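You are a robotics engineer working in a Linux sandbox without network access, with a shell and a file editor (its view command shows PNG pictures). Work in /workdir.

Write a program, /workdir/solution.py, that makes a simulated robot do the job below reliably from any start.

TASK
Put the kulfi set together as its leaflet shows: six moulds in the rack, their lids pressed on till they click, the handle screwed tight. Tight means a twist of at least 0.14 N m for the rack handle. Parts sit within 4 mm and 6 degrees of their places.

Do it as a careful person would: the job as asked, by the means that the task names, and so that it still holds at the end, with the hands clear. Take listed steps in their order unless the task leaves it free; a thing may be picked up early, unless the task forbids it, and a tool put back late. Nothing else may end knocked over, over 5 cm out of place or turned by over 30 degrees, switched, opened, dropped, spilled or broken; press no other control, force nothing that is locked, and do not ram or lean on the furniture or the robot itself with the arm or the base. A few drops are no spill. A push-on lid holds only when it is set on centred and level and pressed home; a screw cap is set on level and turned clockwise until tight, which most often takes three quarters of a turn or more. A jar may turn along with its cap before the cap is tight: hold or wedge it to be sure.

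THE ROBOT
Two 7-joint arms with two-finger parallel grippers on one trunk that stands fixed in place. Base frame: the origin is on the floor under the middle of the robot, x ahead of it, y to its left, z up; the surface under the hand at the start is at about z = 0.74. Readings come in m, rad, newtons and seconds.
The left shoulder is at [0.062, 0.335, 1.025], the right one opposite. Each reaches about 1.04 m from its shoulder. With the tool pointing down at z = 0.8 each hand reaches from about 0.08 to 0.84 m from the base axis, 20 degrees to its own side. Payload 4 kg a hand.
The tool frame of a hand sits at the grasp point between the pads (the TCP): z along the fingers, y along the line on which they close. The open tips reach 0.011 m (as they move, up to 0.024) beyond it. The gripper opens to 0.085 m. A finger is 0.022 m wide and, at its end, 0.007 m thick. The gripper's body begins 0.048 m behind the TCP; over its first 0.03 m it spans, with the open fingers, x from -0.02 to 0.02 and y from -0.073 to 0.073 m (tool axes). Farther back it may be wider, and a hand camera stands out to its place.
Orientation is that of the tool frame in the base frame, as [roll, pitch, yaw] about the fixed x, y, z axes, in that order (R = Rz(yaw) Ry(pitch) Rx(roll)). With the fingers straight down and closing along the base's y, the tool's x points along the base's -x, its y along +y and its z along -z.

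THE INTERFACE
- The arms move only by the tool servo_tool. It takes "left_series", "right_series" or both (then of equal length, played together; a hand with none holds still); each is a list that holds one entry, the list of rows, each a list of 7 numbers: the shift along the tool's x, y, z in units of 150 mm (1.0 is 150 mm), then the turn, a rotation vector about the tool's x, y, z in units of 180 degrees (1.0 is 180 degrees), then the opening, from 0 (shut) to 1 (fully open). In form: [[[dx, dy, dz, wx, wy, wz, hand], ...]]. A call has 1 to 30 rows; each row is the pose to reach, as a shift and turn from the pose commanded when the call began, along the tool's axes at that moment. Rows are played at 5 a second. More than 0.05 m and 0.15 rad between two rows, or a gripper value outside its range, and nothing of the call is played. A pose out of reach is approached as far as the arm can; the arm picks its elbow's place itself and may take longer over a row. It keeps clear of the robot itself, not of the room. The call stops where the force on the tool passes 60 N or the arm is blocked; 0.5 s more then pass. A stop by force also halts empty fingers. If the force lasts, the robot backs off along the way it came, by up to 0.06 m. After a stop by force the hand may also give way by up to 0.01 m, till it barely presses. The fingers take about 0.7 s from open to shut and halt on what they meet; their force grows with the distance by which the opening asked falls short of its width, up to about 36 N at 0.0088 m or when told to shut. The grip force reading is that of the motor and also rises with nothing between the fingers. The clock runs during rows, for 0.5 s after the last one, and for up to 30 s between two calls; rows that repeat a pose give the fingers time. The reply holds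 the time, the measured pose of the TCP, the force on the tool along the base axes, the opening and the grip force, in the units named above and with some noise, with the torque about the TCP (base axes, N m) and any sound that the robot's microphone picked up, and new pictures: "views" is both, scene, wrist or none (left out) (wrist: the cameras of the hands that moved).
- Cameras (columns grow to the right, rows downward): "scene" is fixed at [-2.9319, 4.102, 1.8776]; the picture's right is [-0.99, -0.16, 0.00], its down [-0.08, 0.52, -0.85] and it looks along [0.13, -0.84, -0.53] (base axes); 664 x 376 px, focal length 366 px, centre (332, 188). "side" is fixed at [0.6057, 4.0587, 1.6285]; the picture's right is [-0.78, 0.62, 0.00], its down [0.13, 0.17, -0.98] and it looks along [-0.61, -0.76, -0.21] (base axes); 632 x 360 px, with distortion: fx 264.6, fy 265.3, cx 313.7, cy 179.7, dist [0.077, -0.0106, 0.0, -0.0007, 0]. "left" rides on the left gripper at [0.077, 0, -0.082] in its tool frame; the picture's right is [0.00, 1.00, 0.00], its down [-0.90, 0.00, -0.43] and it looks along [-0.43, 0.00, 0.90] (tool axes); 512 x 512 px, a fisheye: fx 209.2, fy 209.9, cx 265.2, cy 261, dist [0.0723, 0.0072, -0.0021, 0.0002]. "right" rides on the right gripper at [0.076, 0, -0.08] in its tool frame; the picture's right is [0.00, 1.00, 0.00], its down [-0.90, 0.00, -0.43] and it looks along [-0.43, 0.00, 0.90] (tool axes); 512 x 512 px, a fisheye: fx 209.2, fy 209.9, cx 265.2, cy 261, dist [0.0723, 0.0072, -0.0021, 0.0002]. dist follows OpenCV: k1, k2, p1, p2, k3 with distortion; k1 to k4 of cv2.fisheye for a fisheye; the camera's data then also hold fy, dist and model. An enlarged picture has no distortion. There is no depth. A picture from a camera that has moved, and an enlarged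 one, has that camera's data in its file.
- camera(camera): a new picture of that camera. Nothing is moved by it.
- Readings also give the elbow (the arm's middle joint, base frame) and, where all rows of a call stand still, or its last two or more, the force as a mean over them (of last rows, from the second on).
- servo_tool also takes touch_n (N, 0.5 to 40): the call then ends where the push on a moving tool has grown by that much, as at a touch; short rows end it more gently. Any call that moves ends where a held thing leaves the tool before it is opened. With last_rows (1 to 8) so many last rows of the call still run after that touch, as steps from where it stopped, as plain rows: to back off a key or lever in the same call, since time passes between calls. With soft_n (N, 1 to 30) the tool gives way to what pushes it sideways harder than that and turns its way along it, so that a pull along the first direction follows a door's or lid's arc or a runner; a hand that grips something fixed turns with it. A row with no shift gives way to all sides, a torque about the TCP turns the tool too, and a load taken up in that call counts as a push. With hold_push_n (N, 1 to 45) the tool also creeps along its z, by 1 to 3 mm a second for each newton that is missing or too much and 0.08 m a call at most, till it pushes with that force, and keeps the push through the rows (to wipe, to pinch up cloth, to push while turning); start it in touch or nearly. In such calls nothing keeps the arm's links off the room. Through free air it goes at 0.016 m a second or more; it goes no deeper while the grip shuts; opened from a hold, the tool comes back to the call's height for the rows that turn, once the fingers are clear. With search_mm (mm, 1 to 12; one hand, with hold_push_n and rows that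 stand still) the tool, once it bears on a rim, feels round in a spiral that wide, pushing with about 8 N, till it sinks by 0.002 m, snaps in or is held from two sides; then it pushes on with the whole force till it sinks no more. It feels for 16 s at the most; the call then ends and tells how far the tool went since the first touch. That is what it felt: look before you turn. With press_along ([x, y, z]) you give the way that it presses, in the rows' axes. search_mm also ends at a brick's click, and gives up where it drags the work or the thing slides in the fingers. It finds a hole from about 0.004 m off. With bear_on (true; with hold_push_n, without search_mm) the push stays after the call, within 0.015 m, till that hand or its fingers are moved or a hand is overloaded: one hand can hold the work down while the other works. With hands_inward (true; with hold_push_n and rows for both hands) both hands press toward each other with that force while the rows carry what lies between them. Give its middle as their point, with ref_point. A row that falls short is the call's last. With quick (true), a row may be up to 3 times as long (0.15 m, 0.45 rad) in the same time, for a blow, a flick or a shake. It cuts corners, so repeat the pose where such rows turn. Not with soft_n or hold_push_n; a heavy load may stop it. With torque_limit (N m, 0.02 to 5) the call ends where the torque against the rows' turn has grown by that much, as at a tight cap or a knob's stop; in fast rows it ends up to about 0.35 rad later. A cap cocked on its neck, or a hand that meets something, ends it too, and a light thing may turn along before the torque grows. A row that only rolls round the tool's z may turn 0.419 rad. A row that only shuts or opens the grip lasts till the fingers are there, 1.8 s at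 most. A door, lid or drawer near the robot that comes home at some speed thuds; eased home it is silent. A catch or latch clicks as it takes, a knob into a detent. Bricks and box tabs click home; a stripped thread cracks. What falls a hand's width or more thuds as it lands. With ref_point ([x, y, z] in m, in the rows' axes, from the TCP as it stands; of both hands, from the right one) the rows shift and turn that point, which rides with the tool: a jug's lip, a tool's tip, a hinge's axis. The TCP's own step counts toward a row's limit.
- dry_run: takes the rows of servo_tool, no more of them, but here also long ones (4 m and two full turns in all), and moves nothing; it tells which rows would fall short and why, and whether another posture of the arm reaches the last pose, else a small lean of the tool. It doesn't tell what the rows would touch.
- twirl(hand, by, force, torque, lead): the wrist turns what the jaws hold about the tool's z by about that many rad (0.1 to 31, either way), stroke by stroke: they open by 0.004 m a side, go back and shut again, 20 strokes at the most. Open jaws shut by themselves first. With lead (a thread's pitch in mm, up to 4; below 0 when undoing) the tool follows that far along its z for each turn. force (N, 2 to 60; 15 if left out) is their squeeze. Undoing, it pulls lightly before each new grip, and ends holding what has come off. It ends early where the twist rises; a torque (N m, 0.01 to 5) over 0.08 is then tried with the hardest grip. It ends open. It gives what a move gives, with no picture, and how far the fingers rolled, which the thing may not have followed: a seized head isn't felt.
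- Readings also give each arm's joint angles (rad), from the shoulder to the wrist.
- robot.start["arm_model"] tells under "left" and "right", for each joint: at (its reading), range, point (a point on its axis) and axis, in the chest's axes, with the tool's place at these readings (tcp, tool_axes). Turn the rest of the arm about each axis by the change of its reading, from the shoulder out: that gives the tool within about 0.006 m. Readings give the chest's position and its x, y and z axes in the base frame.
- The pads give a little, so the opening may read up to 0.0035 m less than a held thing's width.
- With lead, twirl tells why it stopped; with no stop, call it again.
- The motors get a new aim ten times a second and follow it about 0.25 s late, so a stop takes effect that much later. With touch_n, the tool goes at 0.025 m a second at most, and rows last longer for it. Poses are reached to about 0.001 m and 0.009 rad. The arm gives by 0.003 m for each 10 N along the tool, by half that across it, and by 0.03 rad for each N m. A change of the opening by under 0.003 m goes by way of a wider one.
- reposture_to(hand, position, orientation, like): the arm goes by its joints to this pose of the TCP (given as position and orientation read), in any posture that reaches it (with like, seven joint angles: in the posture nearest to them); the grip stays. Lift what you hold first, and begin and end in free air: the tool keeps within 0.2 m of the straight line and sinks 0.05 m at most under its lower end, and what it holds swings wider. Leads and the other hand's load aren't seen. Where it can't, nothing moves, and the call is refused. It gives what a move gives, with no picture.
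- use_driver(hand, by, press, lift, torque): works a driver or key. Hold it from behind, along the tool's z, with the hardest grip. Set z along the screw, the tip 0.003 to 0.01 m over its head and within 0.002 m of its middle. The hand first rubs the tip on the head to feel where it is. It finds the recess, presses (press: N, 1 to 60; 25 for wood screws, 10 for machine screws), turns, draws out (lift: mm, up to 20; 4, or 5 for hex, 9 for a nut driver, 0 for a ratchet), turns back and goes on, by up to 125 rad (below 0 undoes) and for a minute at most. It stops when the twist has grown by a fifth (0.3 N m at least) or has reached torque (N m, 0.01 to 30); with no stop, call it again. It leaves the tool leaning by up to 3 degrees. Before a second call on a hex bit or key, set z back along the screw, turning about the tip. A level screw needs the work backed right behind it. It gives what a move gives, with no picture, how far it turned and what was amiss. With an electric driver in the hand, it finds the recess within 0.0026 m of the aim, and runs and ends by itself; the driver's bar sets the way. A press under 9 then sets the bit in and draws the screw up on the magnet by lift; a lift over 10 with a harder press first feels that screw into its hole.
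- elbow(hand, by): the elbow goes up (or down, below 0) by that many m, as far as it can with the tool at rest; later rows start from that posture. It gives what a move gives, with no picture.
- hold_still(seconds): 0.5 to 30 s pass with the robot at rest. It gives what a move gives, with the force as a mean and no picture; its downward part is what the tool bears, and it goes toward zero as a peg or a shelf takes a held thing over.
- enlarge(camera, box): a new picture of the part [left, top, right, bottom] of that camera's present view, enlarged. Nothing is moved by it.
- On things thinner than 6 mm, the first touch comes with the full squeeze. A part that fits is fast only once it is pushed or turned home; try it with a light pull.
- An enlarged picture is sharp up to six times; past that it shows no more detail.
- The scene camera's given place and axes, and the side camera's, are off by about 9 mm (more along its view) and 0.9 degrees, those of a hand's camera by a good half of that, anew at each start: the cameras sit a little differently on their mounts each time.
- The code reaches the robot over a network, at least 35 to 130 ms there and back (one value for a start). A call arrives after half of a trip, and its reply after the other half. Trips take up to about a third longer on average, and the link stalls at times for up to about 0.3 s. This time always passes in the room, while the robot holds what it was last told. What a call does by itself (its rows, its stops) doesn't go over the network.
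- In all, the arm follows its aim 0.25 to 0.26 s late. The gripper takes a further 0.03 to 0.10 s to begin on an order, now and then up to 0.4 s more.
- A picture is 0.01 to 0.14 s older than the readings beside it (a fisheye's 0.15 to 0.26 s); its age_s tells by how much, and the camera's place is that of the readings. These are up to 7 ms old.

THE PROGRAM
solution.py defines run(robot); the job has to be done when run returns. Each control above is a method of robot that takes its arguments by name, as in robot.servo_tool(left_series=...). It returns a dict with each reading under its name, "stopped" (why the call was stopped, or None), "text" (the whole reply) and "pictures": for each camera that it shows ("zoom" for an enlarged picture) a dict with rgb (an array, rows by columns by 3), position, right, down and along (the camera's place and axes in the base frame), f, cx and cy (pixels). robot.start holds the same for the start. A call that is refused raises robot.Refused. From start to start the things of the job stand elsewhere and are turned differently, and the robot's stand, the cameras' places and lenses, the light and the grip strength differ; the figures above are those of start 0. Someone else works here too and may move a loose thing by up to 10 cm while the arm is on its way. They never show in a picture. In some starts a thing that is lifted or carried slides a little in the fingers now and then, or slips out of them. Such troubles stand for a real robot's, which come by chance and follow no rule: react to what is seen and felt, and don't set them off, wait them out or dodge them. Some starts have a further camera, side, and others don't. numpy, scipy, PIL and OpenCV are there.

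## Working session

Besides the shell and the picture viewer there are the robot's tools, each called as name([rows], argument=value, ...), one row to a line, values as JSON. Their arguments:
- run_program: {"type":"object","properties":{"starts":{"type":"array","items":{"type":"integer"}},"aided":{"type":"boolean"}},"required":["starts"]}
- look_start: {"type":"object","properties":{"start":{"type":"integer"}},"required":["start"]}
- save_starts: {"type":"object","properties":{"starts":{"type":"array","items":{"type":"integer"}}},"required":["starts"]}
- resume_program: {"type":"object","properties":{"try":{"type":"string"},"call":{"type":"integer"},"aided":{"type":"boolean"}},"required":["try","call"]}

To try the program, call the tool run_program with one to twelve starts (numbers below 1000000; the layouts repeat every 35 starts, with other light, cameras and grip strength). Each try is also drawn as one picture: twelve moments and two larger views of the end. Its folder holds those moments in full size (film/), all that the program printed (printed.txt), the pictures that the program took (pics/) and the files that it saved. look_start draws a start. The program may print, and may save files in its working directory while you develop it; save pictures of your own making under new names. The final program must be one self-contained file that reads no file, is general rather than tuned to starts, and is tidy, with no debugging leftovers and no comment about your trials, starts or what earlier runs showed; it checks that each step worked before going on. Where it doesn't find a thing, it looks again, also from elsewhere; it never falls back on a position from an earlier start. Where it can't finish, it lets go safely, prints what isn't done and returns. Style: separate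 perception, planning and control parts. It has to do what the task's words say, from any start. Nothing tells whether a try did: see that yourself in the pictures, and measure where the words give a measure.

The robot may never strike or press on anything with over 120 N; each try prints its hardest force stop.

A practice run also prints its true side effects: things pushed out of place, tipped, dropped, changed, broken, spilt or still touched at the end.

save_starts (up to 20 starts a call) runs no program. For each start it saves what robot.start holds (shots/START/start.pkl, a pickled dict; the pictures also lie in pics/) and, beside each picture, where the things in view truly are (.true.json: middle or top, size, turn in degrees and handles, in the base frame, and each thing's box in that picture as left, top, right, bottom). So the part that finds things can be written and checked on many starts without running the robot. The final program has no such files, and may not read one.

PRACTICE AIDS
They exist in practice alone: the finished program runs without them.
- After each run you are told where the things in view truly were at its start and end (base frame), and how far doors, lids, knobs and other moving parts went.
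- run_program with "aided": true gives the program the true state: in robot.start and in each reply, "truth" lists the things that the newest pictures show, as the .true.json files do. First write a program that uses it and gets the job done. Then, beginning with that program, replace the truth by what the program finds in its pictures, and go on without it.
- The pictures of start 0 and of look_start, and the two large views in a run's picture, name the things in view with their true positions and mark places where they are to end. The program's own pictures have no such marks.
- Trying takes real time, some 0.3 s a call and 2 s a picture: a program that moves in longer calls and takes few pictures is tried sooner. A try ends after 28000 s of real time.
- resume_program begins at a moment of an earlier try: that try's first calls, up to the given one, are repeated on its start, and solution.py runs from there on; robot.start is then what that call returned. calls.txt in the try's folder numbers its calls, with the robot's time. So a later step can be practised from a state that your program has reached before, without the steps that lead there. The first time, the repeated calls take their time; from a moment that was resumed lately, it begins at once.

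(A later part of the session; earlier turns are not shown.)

```bash
cd /workdir && cat src/30_plan.py
```

```text
# ======================================================================================
# Planning
# ======================================================================================

TRAVEL_FLOOR = TABLE + 0.11    # on its way, a hand and its load stay above all that stands on the table
CAMERA_IN_TOOL, SIGHT_IN_TOOL = np.array([0.077, 0, -0.082]), unit([-0.27, 0, 0.96])
PEERING_LEAN = np.radians(48)
MAST = np.array([0.02, 0.0, 0.09, 1.6])
LEAST_WRIST_BEND, MOST_ELBOW_BEND = 0.15, 2.48    # beyond these the robot may swing its elbow out
NEAREST_LEAFLET, NEAREST_WALL = 0.80, -0.48    # assumed until they have been seen


class Kinematics:
    """An arm as the robot describes it. Postures come in rows of seven joint angles."""

    def __init__(self, model, chest):
        self.at, self.limits = np.array(model["at"]), np.array(model["range"])
        self.limits[5, 0] = LEAST_WRIST_BEND
        self.limits[3, 1] = min(self.limits[3, 1], MOST_ELBOW_BEND)
        self.axes, self.points = unit(model["axis"]), np.array(model["point"]) + chest
        self.tool = Pose(np.array(model["tcp"]) + chest, Rotation.from_matrix(np.array(model["tool_axes"]).T).as_matrix())
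        tcp, self.stretched, points, axes = (column[0] for column in self.forward(np.zeros((1, 7))))
        self.signs, self.shoulder = np.sign(axes.sum(1)), points[1]
        self.upper_arm, self.forearm, self.hand = np.diff([*points[[1, 3, 5], 2], tcp[2]])

    def forward(self, q):
        """For each posture the tool's place and axes, and each joint's place and axis."""
        spins = turn(((q - self.at)[..., None] * self.axes).reshape(-1, 3)).reshape(-1, 7, 3, 3)
        R, shift = np.tile(np.eye(3), (len(q), 1, 1)), np.zeros((len(q), 3))
        points, axes = [], []
        for j in range(7):
            points.append(R @ self.points[j] + shift)
            axes.append(R @ self.axes[j])
            R = R @ spins[:, j]
            shift = points[-1] - R @ self.points[j]
        return R @ self.tool.p + shift, R @ self.tool.R, np.stack(points, 1), np.stack(axes, 1)

    def pose(self, posture):
        return Pose(*(column[0] for column in self.forward(posture[None])[:2]))

    def settle(self, q, pose):
        """The postures in which the robot's own servo would reach that nearby pose, and their misses."""
        for _ in range(4):
            p, R, points, axes = self.forward(q)
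            J = np.concatenate([np.cross(axes, p[:, None] - points), axes], 2)
            miss = np.hstack([pose.p - p, Rotation.from_matrix(pose.R @ R.transpose(0, 2, 1)).as_rotvec()])
            q = q + (J @ np.linalg.solve(J.transpose(0, 2, 1) @ J + 1e-5 * np.eye(6), miss[..., None]))[..., 0]
        return q, np.abs(miss).max(1)

    def reaches(self, pose):
        span = np.linalg.norm(pose.p - self.hand * pose.axis - self.shoulder)
        return 0.27 < span < self.upper_arm + self.forearm - 0.008

    def postures(self, pose):
        """Postures that come close to the pose, with the elbow swung to various sides."""
        def euler(M):
            return np.stack([np.arctan2(M[:, 1, 2], M[:, 0, 2]), np.arccos(M[:, 2, 2].clip(-1, 1)),
                             np.arctan2(M[:, 2, 1], -M[:, 2, 0])], 1)

        if not self.reaches(pose):
            return np.zeros((0, 7))
        line = pose.p - self.hand * pose.axis - self.shoulder
        span, swivels = np.linalg.norm(line), np.linspace(-1.4, 1.4, 15)
        lift = np.arccos((self.upper_arm ** 2 + span ** 2 - self.forearm ** 2) / (2 * self.upper_arm * span))
        upper = (np.sin(lift) * level(swivels) + np.cos(lift) * UP) @ axes_from(line, UP).T
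        fore = unit(line - self.upper_arm * upper)
        hinge = unit(np.cross(upper, fore))
        shoulder = np.stack([np.cross(hinge, upper), hinge, upper], 2)
        wrist = np.stack([np.cross(hinge, fore), hinge, fore], 1) @ pose.R @ self.stretched.T
        bend = np.arccos((upper * fore).sum(1))
        q = np.column_stack([euler(shoulder), bend, euler(wrist)]) * self.signs
        return q[self.slack(q) > 0.1]

    def slack(self, q):
        return np.minimum(q - self.limits[:, 0], self.limits[:, 1] - q).min(-1)

    def balls(self, q):
        """Balls that cover the arm from the shoulder to the gripper's base: their middles and radii."""
        p, R, points, _ = self.forward(q)
        knots = [points[:, 1], points[:, 3], points[:, 5], p - 0.19 * R[:, :, 2]]
        middles = [a + share * (b - a) for a, b, count in zip(knots, knots[1:], (7, 6, 3))
                   for share in np.arange(1, count + 1) / count]
        return np.stack(middles, 1), np.repeat([0.07, 0.08, 0.054, 0.06, 0.048], [6, 1, 5, 1, 3])

    def envelope(self, posture, width):
        """Balls (x, y, z, radius) that cover the whole arm with its hand."""
        middles, radii = self.balls(posture[None])
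        groups = [(middles[0], radii), (self.shoulder - np.outer([0, 0.1, 0.2], UP), 0.07),
                  (self.pose(posture).place(hand_points(round(width, 3))[::2]), 0.003)]
        return np.vstack([np.column_stack(np.broadcast_arrays(*points.T, radius)) for points, radius in groups])


@lru_cache
def hand_points(width):
    """Points on the surface of a hand that is open to that width, in the tool frame."""
    points = []
    for box in np.vstack([finger_boxes(width), WRIST_BOXES]):
        low, high = box[0::2], box[1::2]
        grid = np.array(list(product(*[np.linspace(a, b, int((b - a) / 0.014) + 2) for a, b in zip(low, high)])))
        points.append(grid[((grid == low) | (grid == high)).any(1)])
    return np.vstack(points)


class Space:
    """What an arm has to keep clear of: the things of the scene, the mast and some balls of the other arm."""

    def __init__(self, scene, balls, without=None):
        clutter = np.insert(scene.clutter, 2, 0.008, axis=1)
        self.posts = np.vstack([MAST, clutter, *[posts_of(part) for part in scene.parts() if part is not without]])
        self.wall = NEAREST_WALL if scene.wall is None else scene.wall - 0.004
        self.leaflet, self.balls = scene.leaflet, balls

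    def gaps(self, points):
        """The distance of each point from the nearest thing above the table; negative inside of one."""
        flat = points.reshape(-1, 3)
        low, high = flat.min(0), flat.max(0)
        x, y, z = self.leaflet.inverse().place(flat).T if self.leaflet else (flat - [NEAREST_LEAFLET, 0, TABLE]).T
        beside = np.abs(y) - (LEAFLET_WIDTH / 2 if self.leaflet else np.inf)
        gap = np.maximum.reduce([z * np.sin(LEAFLET_LEAN) - x * np.cos(LEAFLET_LEAN), beside, z - LEAFLET_HEIGHT])
        gap = np.minimum(gap, flat[:, 1] - self.wall)
        posts = self.posts[(np.linalg.norm(self.posts[:, :2] - self.posts[:, :2].clip(low[:2], high[:2]), axis=1)
                            < self.posts[:, 2] + 0.08) & (self.posts[:, 3] > low[2] - 0.08)]
        balls = self.balls[np.linalg.norm(self.balls[:, :3] - self.balls[:, :3].clip(low, high), axis=1)
                           < self.balls[:, 3] + 0.1]
        to_posts = np.maximum(cdist(flat[:, :2], posts[:, :2]) - posts[:, 2], flat[:, 2:] - posts[:, 3])
        to_balls = cdist(flat, balls[:, :3]) - balls[:, 3] - 0.02
        gap = np.column_stack([gap, to_posts, to_balls]).min(1)
        return gap.reshape(points.shape[:-1])


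@dataclass(eq=False)
class Approach:
    """A way to bring the tool to a goal: by the joints to the lookout, and on in straight lines by way of the hover."""
    goal: Pose
    hover: Pose
    lookout: Pose
    cost: float
    posture: np.ndarray = None
    choice: object = None


class Planner:
    """Plans for one arm, from its present posture, with a hand that is open to some width and may carry a load.

    The whim is a function that gives a random cost, so that a plan that has failed isn't simply made again.
    """

    def __init__(self, kinematics, posture, space, width, load, whim):
        self.kinematics, self.posture, self.space, self.whim = kinematics, posture, space, whim
        self.hand = hand_points(round(width, 3))
        self.beyond_tips = self.hand[:, 2] < fingertip(width) - 0.005
        self.carried = np.vstack([self.hand, *load.pieces(12)]) if load else self.hand

    def hand_gap(self, tool):
        points = tool.place(self.hand)
        return self.space.gaps(points).min() if points[self.beyond_tips, 2].min() > TABLE + 0.001 else -1.0

    def arm_gaps(self, q):
        middles, radii = self.kinematics.balls(q)
        return (np.minimum(self.space.gaps(middles), middles[..., 2] - TABLE - 0.05) - radii).min(1)

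    def strain(self, q):
        """How awkward postures are: far from here, twisted, near a limit or near a thing."""
        return (0.15 * np.abs(q - self.posture).max(1) + 0.04 * (q[:, 0::2] ** 2).sum(1)
                + 0.05 / self.kinematics.slack(q).clip(0.02) + 0.006 / self.arm_gaps(q).clip(0.0005))

    def raised(self, tool):
        return tool.shifted(UP * max(0, TRAVEL_FLOOR + 0.012 - tool.place(self.carried)[:, 2].min()))

    def follow(self, q, poses, margin=0.002):
        """The postures after straight moves through these poses, and which of them stay clear all the way."""
        good = np.ones(len(q), bool)
        for start, end in zip(poses, poses[1:]):
            count = int(max(np.linalg.norm(end.p - start.p) / 0.04, start.angle_to(end) / 0.2)) + 1
            for share in np.arange(1, count + 1) / count:
                pose = start.toward(end, share)
                q, miss = self.kinematics.settle(q, pose)
                good &= (miss < 0.001) & (self.kinematics.slack(q) > 0.06) & (self.arm_gaps(q) > 0)
                good &= self.hand_gap(pose) > margin
        return q, good

    def can_follow(self, posture, poses):
        return self.follow(posture[None], [self.kinematics.pose(posture), *poses], 0.0003)[1][0]

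    def approaches(self, goals, stand_off=0.0):
        """The workable approaches to goals that come as (tool pose, cost, choice), the cheapest first."""
        drafts = []
        for goal, cost, choice in goals:
            hover = self.raised(goal.shifted(-stand_off * goal.axis))
            if not (self.kinematics.reaches(goal) and self.kinematics.reaches(hover)):
                continue
            gap, q = self.hand_gap(goal), self.kinematics.postures(goal)
            if gap > 0.0025 and len(q):
                cost += 0.003 / gap + self.strain(q).min() + self.whim()
                drafts.append(Approach(goal, hover, self.raised(peering(hover)), cost, choice=choice))
        for draft in sorted(drafts, key=lambda draft: draft.cost):
            at_goal, _ = self.kinematics.settle(self.kinematics.postures(draft.goal), draft.goal)
            entry = draft.goal.shifted(0.03 * upward(draft.goal.R[:, 1]))
            outside, good = self.follow(at_goal, [draft.goal, entry, draft.hover, draft.lookout])
            good &= (self.arm_gaps(at_goal) > 0.005) & (self.arm_gaps(outside) > 0.005)
            if good.any():
                yield replace(draft, posture=outside[good][(self.strain(at_goal) + self.strain(outside))[good].argmin()])

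    def best(self, goals, stand_off=0.0):
        return next(self.approaches(goals, stand_off), None)

    def room(self, q):
        """How much more room than it needs for travelling the arm has in each posture."""
        p, R, _, _ = self.kinematics.forward(q)
        points = p[:, None] + self.carried[::3] @ R.transpose(0, 2, 1)
        hand = np.minimum(self.space.gaps(points) - 0.012, points[..., 2] - TRAVEL_FLOOR).min(1)
        return np.minimum(hand, self.arm_gaps(q) - 0.005)

    def route(self, goal, random):
        """Postures that lead to that one, each in a straight line of the joints from the last, or None."""
        def line(a, b):
            return np.linspace(a, b, 3 + int(np.abs(b - a).sum() / 0.08))

        def length(way):
            return np.abs(np.diff([self.posture, *way], axis=0)).max(1).sum() + 0.4 * len(way)

        def legs(a, b):
            """The robot only keeps to the joints' line where the tool stays near its own straight line."""
            p = self.kinematics.forward(line(a, b))[0]
            stray = np.linalg.norm(p - np.linspace(p[0], p[-1], len(p)), axis=1).max()
            if stray < 0.12 and p[:, 2].min() > min(p[0, 2], p[-1, 2]) - 0.03:
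                return [b]
            return legs(a, (a + b) / 2) + legs((a + b) / 2, b)

        ends = np.array([self.posture, goal])
        least = min(0, *(np.maximum(self.room(ends), [-1, -0.012]) - 0.001))
        lifted = [self.kinematics.settle(end[None], self.kinematics.pose(end).shifted([-0.02, 0, 0.06]))[0][0]
                  for end in ends]
        vias = [ends.mean(0) + random.normal(0, spread, 7) for spread in np.linspace(0.1, 0.8, 150)]
        ways = [[*first, *middle, *last, goal] for first in ([], lifted[:1]) for last in ([], lifted[1:])
                for middle in [[], *[[via] for via in vias]]]
        verdicts = {}
        for way in sorted(ways, key=length):
            pairs = list(zip([self.posture, *way], way))
            for a, b in pairs:
                key = (a.tobytes(), b.tobytes())
                if key not in verdicts:
                    verdicts[key] = self.kinematics.slack(b) > 0.05 and self.room(line(a, b)).min() >= least
                if not verdicts[key]:
                    break
            else:
                return [leg for a, b in pairs for leg in legs(a, b)]
        return None


# ---------------------------------------------------------------- goals for the tool

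def leaning(heading, lean, roll=0.0):
    """Tool axes with the fingers leaning from straight down toward that heading; unrolled, the camera is on top."""
    fingers = np.sin(lean) * level(heading) - np.cos(lean) * UP
    return axes_from(fingers, level(heading) + UP * np.sin(lean)) @ turn(roll * UP)


def peering(tool):
    """The tool's pose, tipped down if need be till the camera sees past the fingers what lies under them."""
    excess = max(0, np.arccos(np.clip(-tool.axis[2], -1, 1)) - PEERING_LEAN)
    return tool.turned(excess * unit(np.cross(UP, tool.axis)), tool.p)


def viewpoint(target, axes, distance):
    return Pose(target - axes @ (CAMERA_IN_TOOL + distance * SIGHT_IN_TOOL), axes)


def viewpoints(target, distance, slant_cost=3.0):
    """Goals from which the camera sees the target; those that look straight down cost least."""
    for heading, lean, roll in product(np.radians(range(-90, 91, 30)), np.radians([0, 15, 30, 45]), (-0.7, 0, 0.7)):
        axes = leaning(heading, lean, roll)
        yield viewpoint(target, axes, distance), slant_cost * (1 + (axes @ SIGHT_IN_TOOL)[2]), None


def varied_approaches(planner, target, count):
    """Approaches to views of the target that differ as much as can be in direction, roll and distance."""
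    easy = [approach for distance in (0.23, 0.29)
            for approach, _ in zip(planner.approaches(viewpoints(target, distance, 0.5)), range(36))]
    chosen = sorted(easy, key=lambda approach: approach.cost)[:1]
    easy = [approach for approach in easy if np.abs(approach.posture - chosen[0].posture).max() < 1.7]
    while easy and len(chosen) < count:
        chosen.append(max(easy, key=lambda approach: min(
            approach.goal.angle_to(other.goal) + np.arccos(0.9999 * approach.goal.axis @ other.goal.axis)
            + 3 * np.linalg.norm(approach.goal.p - other.goal.p) for other in chosen)))
    return chosen


@dataclass(frozen=True)
class Grasp:
    """How a kind of part is held. A slant is the angle between the fingers and the part's axis, seen from its top;
    with a negative one the hand is rolled over, so that its camera is below. Each slant comes with a cost.
    The fingers open by the play beyond the part's width, and stay higher than usual by the lift."""
    height: float
    width: float
    stand_off: float
    slants: dict
    play: float = 0.02
    lift: float = 0.0

    def opening(self, closing=EAST):
        """How far the fingers open; less where they close along a sloping line and so come nearer to the table."""
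        return self.width + (self.play if abs(closing[2]) < 0.1 else TIGHT_PLAY)

    @property
    def ajar(self):
        return self.width + 0.009


GRASPS = {
    "mould": Grasp(0.076, 0.0337, 0.0, {48: 2, 56: 1.5, 64: 0, 72: 0, 80: 0.1, 90: 0.2, 100: 0.3, 110: 0.5, 120: 0.8, 132: 1.2,
                                        -56: 0.6, -72: 0.6, -90: 0.7, -105: 0.9, -120: 1.3}),
    "lid": Grasp(0.0075, 0.0426, 0.08, {0: 0, 10: 0, 20: 0.1, 28: 0.2, 36: 0.3, 45: 0.5, 132: 1,
                                        -15: 0.6, -30: 0.8, -45: 1, -132: 1.5}),
    "handle": Grasp(0.074, 0.0315, 0.10, {0: 0, 10: 0, 20: 0.1, 28: 0.2, 36: 0.3, 45: 0.5, 56: 0.8, 68: 1.2, 80: 1.5, 95: 2,
                                          110: 2, 125: 2, -15: 0.6, -30: 0.8, -56: 1.3, -110: 2.5}),
}
THIN_PLACES = {"mould": [(0.05, 0.030), (0.03, 0.024)], "lid": [], "handle": [(0.038, 0.0115)]}    # heights and widths
PICK_STAND_OFF, TIGHT_PLAY = 0.08, 0.0105
PRESSING_WIDTH, PRESSING_GAP, RUN_UP = 0.002, 0.005, 0.02
HOME_SPOT = (0.5, -0.1)    # where both hands work best


def spare_grasps(kind):
    """Grasps for a part that is hemmed in: with the fingers opened less, less deep, or across a thinner place."""
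    usual = GRASPS[kind]
    across = {slant: cost + 1 for slant, cost in usual.slants.items() if abs(abs(slant) - 90) < 23}
    thin = [replace(usual, height=height, width=width, slants=across) for height, width in THIN_PLACES[kind]]
    return [replace(grasp, play=TIGHT_PLAY, lift=lift) for grasp in [usual, *thin] for lift in (0, 0.004, 0.008)]


def places_for(rack, part):
    """Where on the rack a part may go, as (place, cost, hole); far holes are filled first."""
    if part.kind == "handle":
        return [(rack.seat("handle"), 0, None)]
    free = "" if part.kind == "mould" else "mould"
    seats = [(rack.seat(part.kind, hole), hole) for hole, content in enumerate(rack.holes) if content == free]
    return [(seat, 8 * (rack.plate.pose.p[0] - seat.pose.p[0]), hole) for seat, hole in seats if seat.name == part.name]


def resting_places(space, part):
    """Free places near the robot where a part can be put down to be gripped anew, as (place, cost, None)."""
    spots = np.array(list(product(np.arange(0.38, 0.63, 0.02), np.arange(-0.30, 0.13, 0.02), [TABLE])))
    gaps = np.linalg.norm(spots[:, None, :2] - space.posts[:, :2], axis=2) - space.posts[:, 2]
    costs = 0.1 / (gaps.min(1) - 0.045).clip(0.001, 0.06) + 2 * np.linalg.norm(spots[:, :2] - HOME_SPOT, axis=1)
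    for _ in range(4):
        (x, y, _), cost = spots[costs.argmin()], costs.min()
        costs[np.linalg.norm(spots[:, :2] - [x, y], axis=1) < 0.07] = np.inf
        if cost < 20 and part.kind != "mould":
            yield standing(part.kind, x, y, colour=part.colour), cost, None
        for swing in np.radians([-80, -40, 0, 40, 80]) if cost < 20 else []:
            yield lying(part.kind, x, y, np.pi + swing, part.colour), cost + 3 + 0.2 * abs(swing), None


def upward(closing):
    """The way up that leads between the fingers."""
    return unit(UP - closing * closing[2])


def grip_on(part, grasp, slant, closing):
    """The tool's pose for gripping the part along that line, and how far it is raised to keep off what lies beneath."""
    axes = axes_from(part.pose.axis, np.cross(closing, part.pose.axis)) @ leaning(0.0, np.radians(slant))
    tool = Pose(part.along(grasp.height) - 0.013 * axes[:, 2], axes)
    tips = [[x, side * (width / 2 + 0.008), fingertip(width)]
            for x, side, width in product((-0.011, 0.011), (-1, 1), (grasp.width, grasp.opening(closing)))]
    raised = max(grasp.lift, TABLE + 0.0015 - tool.place(tips)[:, 2].min()) / upward(closing)[2]
    return tool.shifted(raised * upward(closing)), raised


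def closing_lines(part):
    """The lines across a part along which the fingers may close."""
    if abs(part.pose.axis[2]) > 0.9:
        return level(SPINS)
    return level(np.radians([0, 10, 17, -10, -17])) @ axes_from(part.pose.axis, np.cross(part.pose.axis, UP)).T


def pick_goals(part, grasp):
    """Goals for gripping a part; the choice is (grasp, slant, closing line)."""
    for (slant, cost), closing, sign in product(grasp.slants.items(), closing_lines(part), (1, -1)):
        if sign == 1 or abs(part.pose.axis[2]) < 0.9:
            tool, raised = grip_on(part, grasp, slant, sign * closing)
            if tool.axis[2] < -0.6:
                yield tool, cost + 3 * abs(closing[2]) + (raised / 0.009) ** 2, (grasp, slant, sign * closing)


def load_at(part, slant):
    """A part as it is held at that slant, in the tool frame."""
    upright = replace(part, pose=Pose(UP))
    return upright.moved(grip_on(upright, GRASPS[part.kind], slant, NORTH)[0].inverse())


def tool_for(load, place):
    """The tool's pose that brings a load, given in the tool frame, to a place."""
    return place.pose @ load.pose.inverse()


def place_goals(load, places):
    """Goals for places that come as (part, cost, choice); the load may be spun about its axis."""
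    for (place, cost, choice), spin in product(places, SPINS):
        tool = tool_for(load, replace(place, pose=place.pose @ Pose(np.zeros(3), turn(spin * UP))))
        if tool.axis[2] < -0.1:
            yield tool, cost, choice


def corrected(goal, load, place):
    """The pose nearest to the goal that brings the load to the place."""
    axes = axes_from(place.pose.axis, goal.R @ load.pose.R[:, 0])
    return tool_for(load, replace(place, pose=Pose(place.pose.p, axes)))


def fingertips_over(point, heading, lean):
    """The tool's pose with the lower edge of the shut fingertips just over a point."""
    axes = leaning(heading, lean)
    return Pose(point + PRESSING_GAP * UP - axes @ [-0.011 * np.sign(lean), 0, fingertip(PRESSING_WIDTH)], axes)


def press_goals(lid):
    """Goals from which the fingertips can press on the middle of a lid."""
    for heading, lean in product(SPINS, np.radians([0, 15, 30, 45])):
        yield fingertips_over(lid.along(LID_HEIGHT), heading, lean), 3 * lean, None


def push_goals(space, part):
    """Goals from which the fingertips can push a part into the open; the choice is their shift."""
    points = np.vstack(part.pieces(12))
    for way, length in product(level(SPINS + heading_of(part.pose.axis)), (0.04, 0.08)):
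        gaps = space.gaps(points + np.linspace(0, length, 9)[:, None, None] * way).min(1)
        if gaps.min() < gaps[0] - 0.004 or gaps[-1] < gaps[0] + 0.004:
            continue
        behind = part.middle - (((part.middle - points) @ way).max() + RUN_UP) * way - 0.012 * UP
        cost = 60 * max(0, 0.05 - gaps[-1]) + 5 * np.linalg.norm((part.middle + length * way)[:2] - HOME_SPOT)
        for aside, heading, lean in product((0, -0.006, 0.006, -0.012, 0.012), SPINS[::2] + heading_of(way), (0, 0.3, 0.6)):
            start = np.maximum(behind + aside * np.cross(UP, way), [-np.inf, -np.inf, TABLE])
            yield fingertips_over(start, heading, lean), cost + 50 * abs(aside) + lean, (length + RUN_UP) * way


def holding_goals(rack):
    """Goals from which the fingertips can hold the plate's rim down, between two moulds, leaving room round the handle."""
    for gap, skew, lean in product(range(6), (-0.3, -0.15, 0, 0.15, 0.3), np.radians([42, 50, 58, 66])):
        outward = rack.plate.pose.R @ unit(hole_offset(gap + 0.5))
        point = rack.plate.along(PLATE_HEIGHT) + (PLATE_RADIUS - 0.008) * outward
        yield fingertips_over(point, heading_of(-outward) + skew, lean), abs(skew) - 1.5 * lean, None


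def spaced(start, end, step):
    """Even steps of at most that size, from just after the start to the end."""
    return np.linspace(start, end, int(abs(end - start) / step) + 2)[1:]


def screwed(pose, handle, angle):
    """A pose carried along by the handle as that is screwed in by an angle."""
    return pose.turned(-angle * UP, handle.pose.p).shifted(-UP * THREAD_LENGTH * angle / THREAD_ANGLE)


def plan_stroke(planner, handle):
    """The approach to the grip from which the handle can best be turned; its choice is (slant, closing line, sweep)."""
    grasp, strokes = GRASPS["handle"], []
    for slant in (0, 8, 16, 24, 32, 40):
        for approach in planner.approaches(pick_goals(handle, replace(grasp, slants={slant: 0})), grasp.stand_off):
            q, good = planner.follow(approach.posture[None], [approach.lookout, approach.hover, approach.goal])
            sweep = 0
            while good[0] and sweep < 3.1:
                q, good = planner.follow(q, [screwed(approach.goal, handle, sweep + more) for more in (0, 0.2)])
                good &= planner.strain(q) < planner.strain(approach.posture[None]) + 1.0
                sweep += 0.2 * good[0]
            if sweep > 0.7:
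                strokes.append(replace(approach, choice=(*approach.choice[1:], sweep - 0.2), cost=approach.cost + 5 / sweep))
        if any(stroke.choice[2] > 2.3 for stroke in strokes):
            break
    return min(strokes, key=lambda stroke: stroke.cost, default=None)
```

```bash
cd /workdir && cat src/40_arm.py; sed -n 1,250p src/50_job.py
```

```text
# ======================================================================================
# Control
# ======================================================================================

class Mishap(Exception):
    """A step didn't go as planned."""


class Refusal(Mishap):
    """The robot refused a call, and nothing has moved."""


class Arm:
    """One arm with its readings, its camera and its load: a part, given in the tool frame and held by some grasp."""

    def __init__(self, robot, hand):
        self.robot, self.hand = robot, hand
        self.kinematics = Kinematics(robot.start["arm_model"][hand], np.array(robot.start["chest position"]))
        self.mount, self.load, self.grasp, self.opening = np.zeros(6), None, None, 1.0
        self.read(robot.start)
        self.lens = robot.start["pictures"][hand]
        self.first_view = View(self.lens, self.mount, self.tool, self.width)
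        self.camera, self.table = self.tool.inverse() @ self.first_view.camera, self.first_view.table

    def read(self, reply):
        def reading(name):
            return np.array(reply[f"{self.hand}_{name}"])

        self.tool = Pose(reading("position"), Rotation.from_euler("xyz", reading("orientation")).as_matrix())
        self.posture, self.width = reading("joint angles"), float(reading("grip_width"))
        self.force, self.torque = reading("wrist_force"), reading("wrist_torque")

    def call(self, control, **arguments):
        try:
            reply = getattr(self.robot, control)(**arguments)
        except self.robot.Refused as refusal:
            raise Refusal(f"{control} was refused: {refusal}") from None
        if f"{self.hand}_position" in reply:
            self.read(reply)
        if self.load and self.width < 0.6 * self.grasp.width:
            lost, self.load = self.load, None
            raise Mishap(f"the {lost.name} slipped out of the {self.hand} hand")
        return reply

    def play(self, poses, **options):
        """Moves the tool through these poses, five of them a second."""
        steps = [self.tool.inverse() @ pose for pose in poses]
        rows = [[*map(float, step.p / 0.15), *map(float, Rotation.from_matrix(step.R).as_rotvec() / np.pi), self.opening]
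                for step in steps]
        return self.call("servo_tool", **{f"{self.hand}_series": [rows]}, views="none", **options)

    def glide(self, goal, step=0.025, **options):
        """Moves the tool straight to the goal and lets it come to rest."""
        count = min(29, int(max(np.linalg.norm(goal.p - self.tool.p) / step, self.tool.angle_to(goal) / 0.12)) + 1)
        return self.play([self.tool.toward(goal, k / count) for k in [*range(1, count + 1), count]], **options)

    def reach(self, goal):
        """Glides to a goal that should be free."""
        if self.glide(goal, touch_n=7)["stopped"] and np.linalg.norm(goal.p - self.tool.p) > 0.002:
            raise Mishap(f"the {self.hand} hand met something on its way")

    def press(self, goal, force):
        """Moves slowly toward the goal till the push has grown by that force. Tells whether a snap was heard."""
        return "snap" in str(self.glide(goal, step=0.002, touch_n=force).get("heard"))

    def bear_down(self, force, **options):
        """Lets the tool creep straight down till it pushes with that force."""
        return self.play([self.tool] * 8, hold_push_n=force, press_along=(-UP @ self.tool.R).tolist(), **options)

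    def twist_about(self, part):
        """The mean torque with which an upright part resists being turned clockwise."""
        torques = []
        for _ in range(3):
            self.call("hold_still", seconds=0.5)
            torques.append(self.torque + np.cross(self.tool.p - part.pose.p, self.force))
        return float(np.mean(torques, axis=0)[2])

    def set_fingers(self, width):
        self.opening = float(min(1, width / 0.085))
        return self.play([self.tool] * 2)

    def grip(self, part, grasp):
        """Shuts the fingers on a part and checks that it is between them."""
        self.grasp = grasp
        self.set_fingers(0)
        if abs(self.width - grasp.width) > 0.004:
            found = self.width
            self.set_fingers(grasp.opening())
            raise Mishap(f"the {self.hand} fingers shut to {found:.3f} m, which doesn't fit the {part.name}")

    def release(self):
        self.load = None
        self.set_fingers(self.grasp.ajar)

    def held(self):
        """The load, in the base frame."""
        return self.load.moved(self.tool)

    def swing(self, posture):
        """Moves the joints straight to a posture; in shorter legs if the robot finds no way."""
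        pose = self.kinematics.pose(posture)
        try:
            reply = self.call("reposture_to", hand=self.hand, position=pose.p.tolist(),
                              orientation=Rotation.from_matrix(pose.R).as_euler("xyz").tolist(), like=posture.tolist())
        except Refusal:
            if np.abs(posture - self.posture).max() < 0.5:
                raise
            print("   refused", self.posture.round(2), posture.round(2))  # dev
            self.swing((self.posture + posture) / 2)
            return self.swing(posture)
        if reply["stopped"] or np.linalg.norm(pose.p - self.tool.p) > 0.02:
            raise Mishap(f"the {self.hand} arm was stopped on its way: {reply['stopped']}")

    def look(self, target=None, radius=None):
        """A new view: the whole picture, or an enlargement of what lies within that radius of the target."""
        if target is None:
            picture = self.call("camera", camera=self.hand)["pictures"][self.hand]
        else:
            local = (self.tool @ self.camera).inverse().place(target)
            half = np.clip(self.lens["f"] * np.arctan(radius / np.linalg.norm(local)), 40, 150)
            middle = project(self.lens, local).clip(half, self.lens["rgb"].shape[0] - 1 - half)
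            box = [int(edge) for edge in (*(middle - half), *(middle + half))]
            picture = self.call("enlarge", camera=self.hand, box=box)["pictures"]["zoom"]
        return View(picture, self.mount, self.tool, self.width, None if target is None else self.table, self.load)


PARKED = {"right": np.array([0, -0.15, 0, 1.9, 0, 1.3, 0]), "left": np.array([0.3, -0.15, 0, 1.9, 0, 1.3, 0])}
SURVEY_SPOTS = {"right": [(0.44, -0.36), (0.76, -0.36), (0.76, -0.12)],
                "left": [(0.44, -0.12), (0.42, 0.12), (0.74, 0.12)]}
FURTHER_SPOTS = {"right": [(0.28, -0.36), (0.6, -0.25), (0.9, -0.42)],
                 "left": [(0.28, -0.03), (0.35, 0.3), (0.62, 0.3), (0.88, 0.18), (0.6, 0.0)]}


class Robot:
    """The two arms and what they know of the scene: getting about and looking."""

    def __init__(self, robot):
        self.arms = [Arm(robot, hand) for hand in HANDS]
        self.scene = Scene()
        self.calibrated = set()
        self.setbacks = 0       # mishaps in the present step; the more there were, the more the plans are varied
        self.alarmed = False    # whether a thing near the hand's way was found moved since the last grip
        self.random = np.random.default_rng(0)

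    # ------------------------------------------------------------ getting about

    def other(self, arm):
        return self.arms[1 - self.arms.index(arm)]

    def whim(self):
        return 0.5 * min(self.setbacks, 4) * self.random.random()

    def planner(self, arm, width=None, load=None, without=None, alone=True):
        """A planner for the arm; alone, it takes the other arm to be parked."""
        other = self.other(arm)
        balls = other.kinematics.envelope(PARKED[other.hand] if alone else other.posture, other.width)
        return Planner(arm.kinematics, arm.posture, Space(self.scene, balls, without),
                       arm.width if width is None else width, load or arm.load, self.whim)

    def rise(self, arm):
        """Lifts the hand above all things, and lets go of what it isn't meant to carry."""
        if arm.load is None and arm.opening == 0:
            arm.set_fingers(arm.width + 0.009)
        above = self.planner(arm).raised(arm.tool)
        if above.p[2] > arm.tool.p[2] + 0.01:
            arm.glide(above)

    def travel(self, arm, posture):
        self.rise(arm)
        route = self.planner(arm, alone=False).route(posture, self.random)
        if route is None:
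            raise Mishap(f"the {arm.hand} arm has no free way")
        for leg in route:
            arm.swing(leg)

    def park(self, arm):
        if np.abs(arm.posture - PARKED[arm.hand]).max() > 0.1:
            self.travel(arm, PARKED[arm.hand])

    def go(self, arm, approach, alone=True):
        """Brings the arm to the approach's lookout; alone, with the other arm out of its way."""
        if approach is None:
            raise Mishap(f"the {arm.hand} arm can't get where it is needed")
        if alone:
            self.park(self.other(arm))
        self.travel(arm, approach.posture)
        arm.call("hold_still", seconds=0.5)

    def descend(self, arm, planner, approach, offset):
        """Brings the tool to that offset from the approach's goal, provided that the way on to the goal is free."""
        above = approach.goal.shifted(offset)
        if not planner.can_follow(arm.posture, [approach.hover, above, approach.goal]):
            raise Mishap(f"the way down isn't free for the {arm.hand} hand")
        if arm.tool.angle_to(approach.hover) > 0.1:
            arm.glide(approach.hover)
        arm.reach(above)

    def ascend(self, arm, approach):
        """Takes the tool up, first the way that leads between the fingers, and back to the approach's lookout."""
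        arm.glide(arm.tool.shifted(0.035 * upward(arm.tool.R[:, 1])))
        arm.glide(approach.hover)
        if arm.tool.angle_to(approach.lookout) > 0.1:
            arm.glide(approach.lookout)

    # ------------------------------------------------------------ looking

    def overview(self, spots):
        """Whole pictures from above these spots of the table; after a mishap, from a little beside them."""
        views, stray = [], 0.04 * (self.setbacks > 0)
        for arm in sorted(self.arms, key=lambda arm: -np.abs(arm.posture - PARKED[arm.hand]).max()):
            for spot in self.random.uniform(np.subtract(spots[arm.hand], stray), np.add(spots[arm.hand], stray)):
                approach = self.planner(arm).best(viewpoints(np.array([*spot, TABLE]), 0.31, slant_cost=8))
                if approach:
                    self.go(arm, approach)
                    views.append(arm.look())
        return views

    def locate_rack(self, views):
        rack = find_rack(views, self.scene.rack or Rack(standing("rack", 0, 0, np.pi / 2)))
        self.scene.rack = rack or self.scene.rack
        return rack is not None

    def calibrate(self):
        """Measures how each hand's camera sits on its mount, from several views of the bare rack."""
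        views = [arm.first_view for arm in self.arms]
        self.scene.wall = self.scene.wall or find_wall(views)
        if (self.setbacks or not self.locate_rack(views)) and not self.locate_rack(self.overview(SURVEY_SPOTS)):
            raise Mishap("the rack isn't to be seen")
        for arm in [arm for arm in self.arms if arm not in self.calibrated]:
            middle, views = self.scene.rack.plate.along(PLATE_HEIGHT), []
            for approach in varied_approaches(self.planner(arm), middle, 4):
                self.go(arm, approach)
                views.append(arm.look(middle, 0.115))
            mount, plate, support = calibrate(views, self.scene.rack.plate)
            print("   mount", arm.hand, mount * 1000, plate.pose.p, support)  # dev
            if support < 0.5:
                raise Mishap(f"the {arm.hand} camera's views of the rack don't agree")
            arm.mount, self.scene.rack = mount, Rack(plate)
            self.calibrated.add(arm)

    def survey(self):
        """Finds all things anew."""
        scene, views = self.scene, self.overview(SURVEY_SPOTS)
        scene.wall = find_wall(views) or scene.wall or NEAREST_WALL
        scene.leaflet = find_leaflet(views) or scene.leaflet
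        if not self.locate_rack(views):
            raise Mishap("the rack isn't to be seen")
        close_view = self.inspect_rack() if self.setbacks else None
        loads = [arm.load for arm in self.arms if arm.load]
        scene.loose = find_loose(views, close_view, scene, loads)
        if missing(scene, loads) or self.setbacks > 2:
            print("   further", missing(scene, loads))  # dev
            views += self.overview(FURTHER_SPOTS)
            scene.loose = find_loose(views, close_view, scene, loads)
        scene.clutter = find_clutter(views, scene)
        print("   survey", scene.wall, scene.rack.plate.pose.p, [(p.name, p.middle.round(3).tolist()) for p in scene.loose], len(scene.clutter))  # dev

    def inspect_rack(self):
        """Looks down on the rack with an empty hand to see what it holds. Returns the view."""
        arm = min(self.arms, key=lambda arm: (arm.load is not None, -np.abs(arm.posture - PARKED[arm.hand]).max()))
        self.rise(arm)
        arm.set_fingers(1)
        self.go(arm, self.planner(arm).best(viewpoints(self.scene.rack.plate.along(LID_SEAT), 0.25, slant_cost=8)))
        view = self.measure_rack(arm)
        self.scene.rack = read_rack(view, self.scene.rack)
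        return view

    def check_surroundings(self, arm, spot):
        """Makes sure that no thing of the set near the spot has been moved since the survey."""
        moved = None if self.alarmed else first_moved(arm.look(), self.scene, spot)
        if moved:
            self.alarmed = True
            self.scene.doubted.append(moved)
            raise Mishap(f"the {moved.name} is no longer where it was")

    def measure_loose(self, arm, part):
        """A loose part as a close look shows it."""
        self.check_surroundings(arm, part.middle)
        covers = [other for other in self.scene.parts() if other is not part]
        seen, support = refit([arm.look(part.middle, 0.06)], part, 0.008, covers)
        print("   part", round(support, 2), ((seen.middle - part.middle) * 1000).round(1))  # dev
        if support < SEEN:
            self.scene.doubted.append(part)
            raise Mishap(f"the {part.name} is no longer where it was")
        self.scene.loose[self.scene.loose.index(part)] = seen
        return seen

    def measure_rack(self, arm):
        view = arm.look(self.scene.rack.plate.along(0.07), 0.11)
        rack, support = refit_rack([view], self.scene.rack, 0.004)
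        print("   rack", round(support, 2), ((rack.plate.pose.p - self.scene.rack.plate.pose.p) * 1000).round(1), np.degrees(rack.plate.pose.angle_to(self.scene.rack.plate.pose)).round(1))  # dev
        if support < SEEN:
            raise Mishap("the rack is no longer where it was")
        self.scene.rack = rack
        return view

    def measure_seat(self, arm, kind, hole):
        """The mould or lid in a hole, or the handle on its stud, as it really sits."""
        top = self.scene.rack.seat("handle" if hole is None else "mould", hole).along(MOULD_LENGTH)
        view = arm.look(top, 0.05 if hole is None else 0.035)
        part, support = refit_seat(view, self.scene.rack, kind, hole)
        print("   seat", kind, hole, round(support, 2), ((part.along(0.08 if kind == "mould" else 0) - self.scene.rack.seat(kind, hole).along(0.08 if kind == "mould" else 0)) * 1000).round(1))  # dev
        if support < SEEN:
            raise Mishap(f"no {kind} is to be seen in its place")
        return part

    def measure_load(self, arm):
        arm.load = refit_load(arm.look(arm.held().middle, 0.03 if arm.load.kind == "lid" else 0.05))


FREE_TWIST, TIGHT, TWIST = 0.08, 0.15, 0.23    # in N m: the most a free thread needs; what will do; what is aimed at
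PATIENCE = 8    # so many mishaps in one step end the job


class Job(Robot):
    """The steps of the leaflet."""

    def __init__(self, robot):
        super().__init__(robot)
        self.clicked = set()    # the holes whose lids have been pressed home
        self.placings = 0       # how often it was tried to place the present load
        self.twists = [0.0]     # what was felt as the handle was turned

    # ------------------------------------------------------------ fetching

    def plan_place(self, arm, load, grasp):
        return self.planner(arm, grasp.ajar, load).best(place_goals(load, places_for(self.scene.rack, load)), grasp.stand_off)

    def cheapest(self, options):
        """The best of some options, which come as (arm, part, approach or None), or None."""
        return min((option for option in options if option[2]), key=lambda option: option[2].cost + self.whim(), default=None)

    def pick_options(self, parts, grasps):
        """Ways to grip one of these like parts; a grip that also does for placing it costs less."""
        usual = GRASPS[parts[0].kind]
        for arm in self.arms:
            places = {slant: self.plan_place(arm, load_at(parts[0], slant), usual) for slant in usual.slants}
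            extra = {slant: min(place.cost, 4) if place else 5 for slant, place in places.items()}
            for part, grasp in product(parts, grasps):
                grasp = replace(grasp, slants={slant: cost + extra[slant] for slant, cost in grasp.slants.items()})
                yield arm, part, self.planner(arm, grasp.opening(), without=part).best(pick_goals(part, grasp), PICK_STAND_OFF)

    def push_options(self, parts):
        for arm, part in product(self.arms, parts):
            around, through = (self.planner(arm, PRESSING_WIDTH, without=without) for without in (None, part))
            goals = [(goal, cost, shift) for goal, cost, shift in push_goals(through.space, part)
                     if all(through.hand_gap(goal.shifted(share * shift)) > 0.002 for share in (0.5, 1, 0.25, 0.75))]
            yield arm, part, next((approach for approach in around.approaches(goals, 0.06) if through.can_follow(
                approach.posture, [approach.hover, approach.goal, approach.goal.shifted(approach.choice)])), None)

    def fetch(self, name):
        """Picks up a part of that name, first one that lies on the rack. If none can be gripped, it pushes one clear."""
        parts = [part for part in self.scene.loose if part.name == name]
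        parts = [part for part in parts if part.middle[2] > TABLE + PLATE_HEIGHT] or parts
        if not parts:
            raise Mishap(f"no {name} is to be seen")
        for grasps in ([GRASPS[parts[0].kind]], spare_grasps(parts[0].kind)):
            if option := self.cheapest(self.pick_options(parts, grasps)):
                return self.pick(*option)
        if option := self.cheapest(self.push_options(parts)):
            self.push(*option)
            raise Mishap(f"the {name} had to be pushed into the open")
        self.scene.doubted += parts
        raise Mishap(f"no {name} is within reach")

    def pick(self, arm, part, approach):
        """Picks the part up, unless a close look shows it the other way up, which needs a new plan."""
        grasp, slant, closing = approach.choice
        print(f"{arm.hand} picks {part.name} at", part.middle.round(3), "slant", slant, "tilt", np.degrees(np.arcsin(closing[2])).round(), "cost", round(approach.cost, 2), *(("spare", grasp.height, grasp.lift) if grasp.play < 0.02 else ()))  # dev
        self.rise(arm)
        arm.set_fingers(grasp.opening(closing))
        self.go(arm, approach)
        seen = self.measure_loose(arm, part)
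        if seen.pose.axis @ part.pose.axis < 0:
            return
        closing = seen.pose.R @ part.pose.R.T @ closing
```

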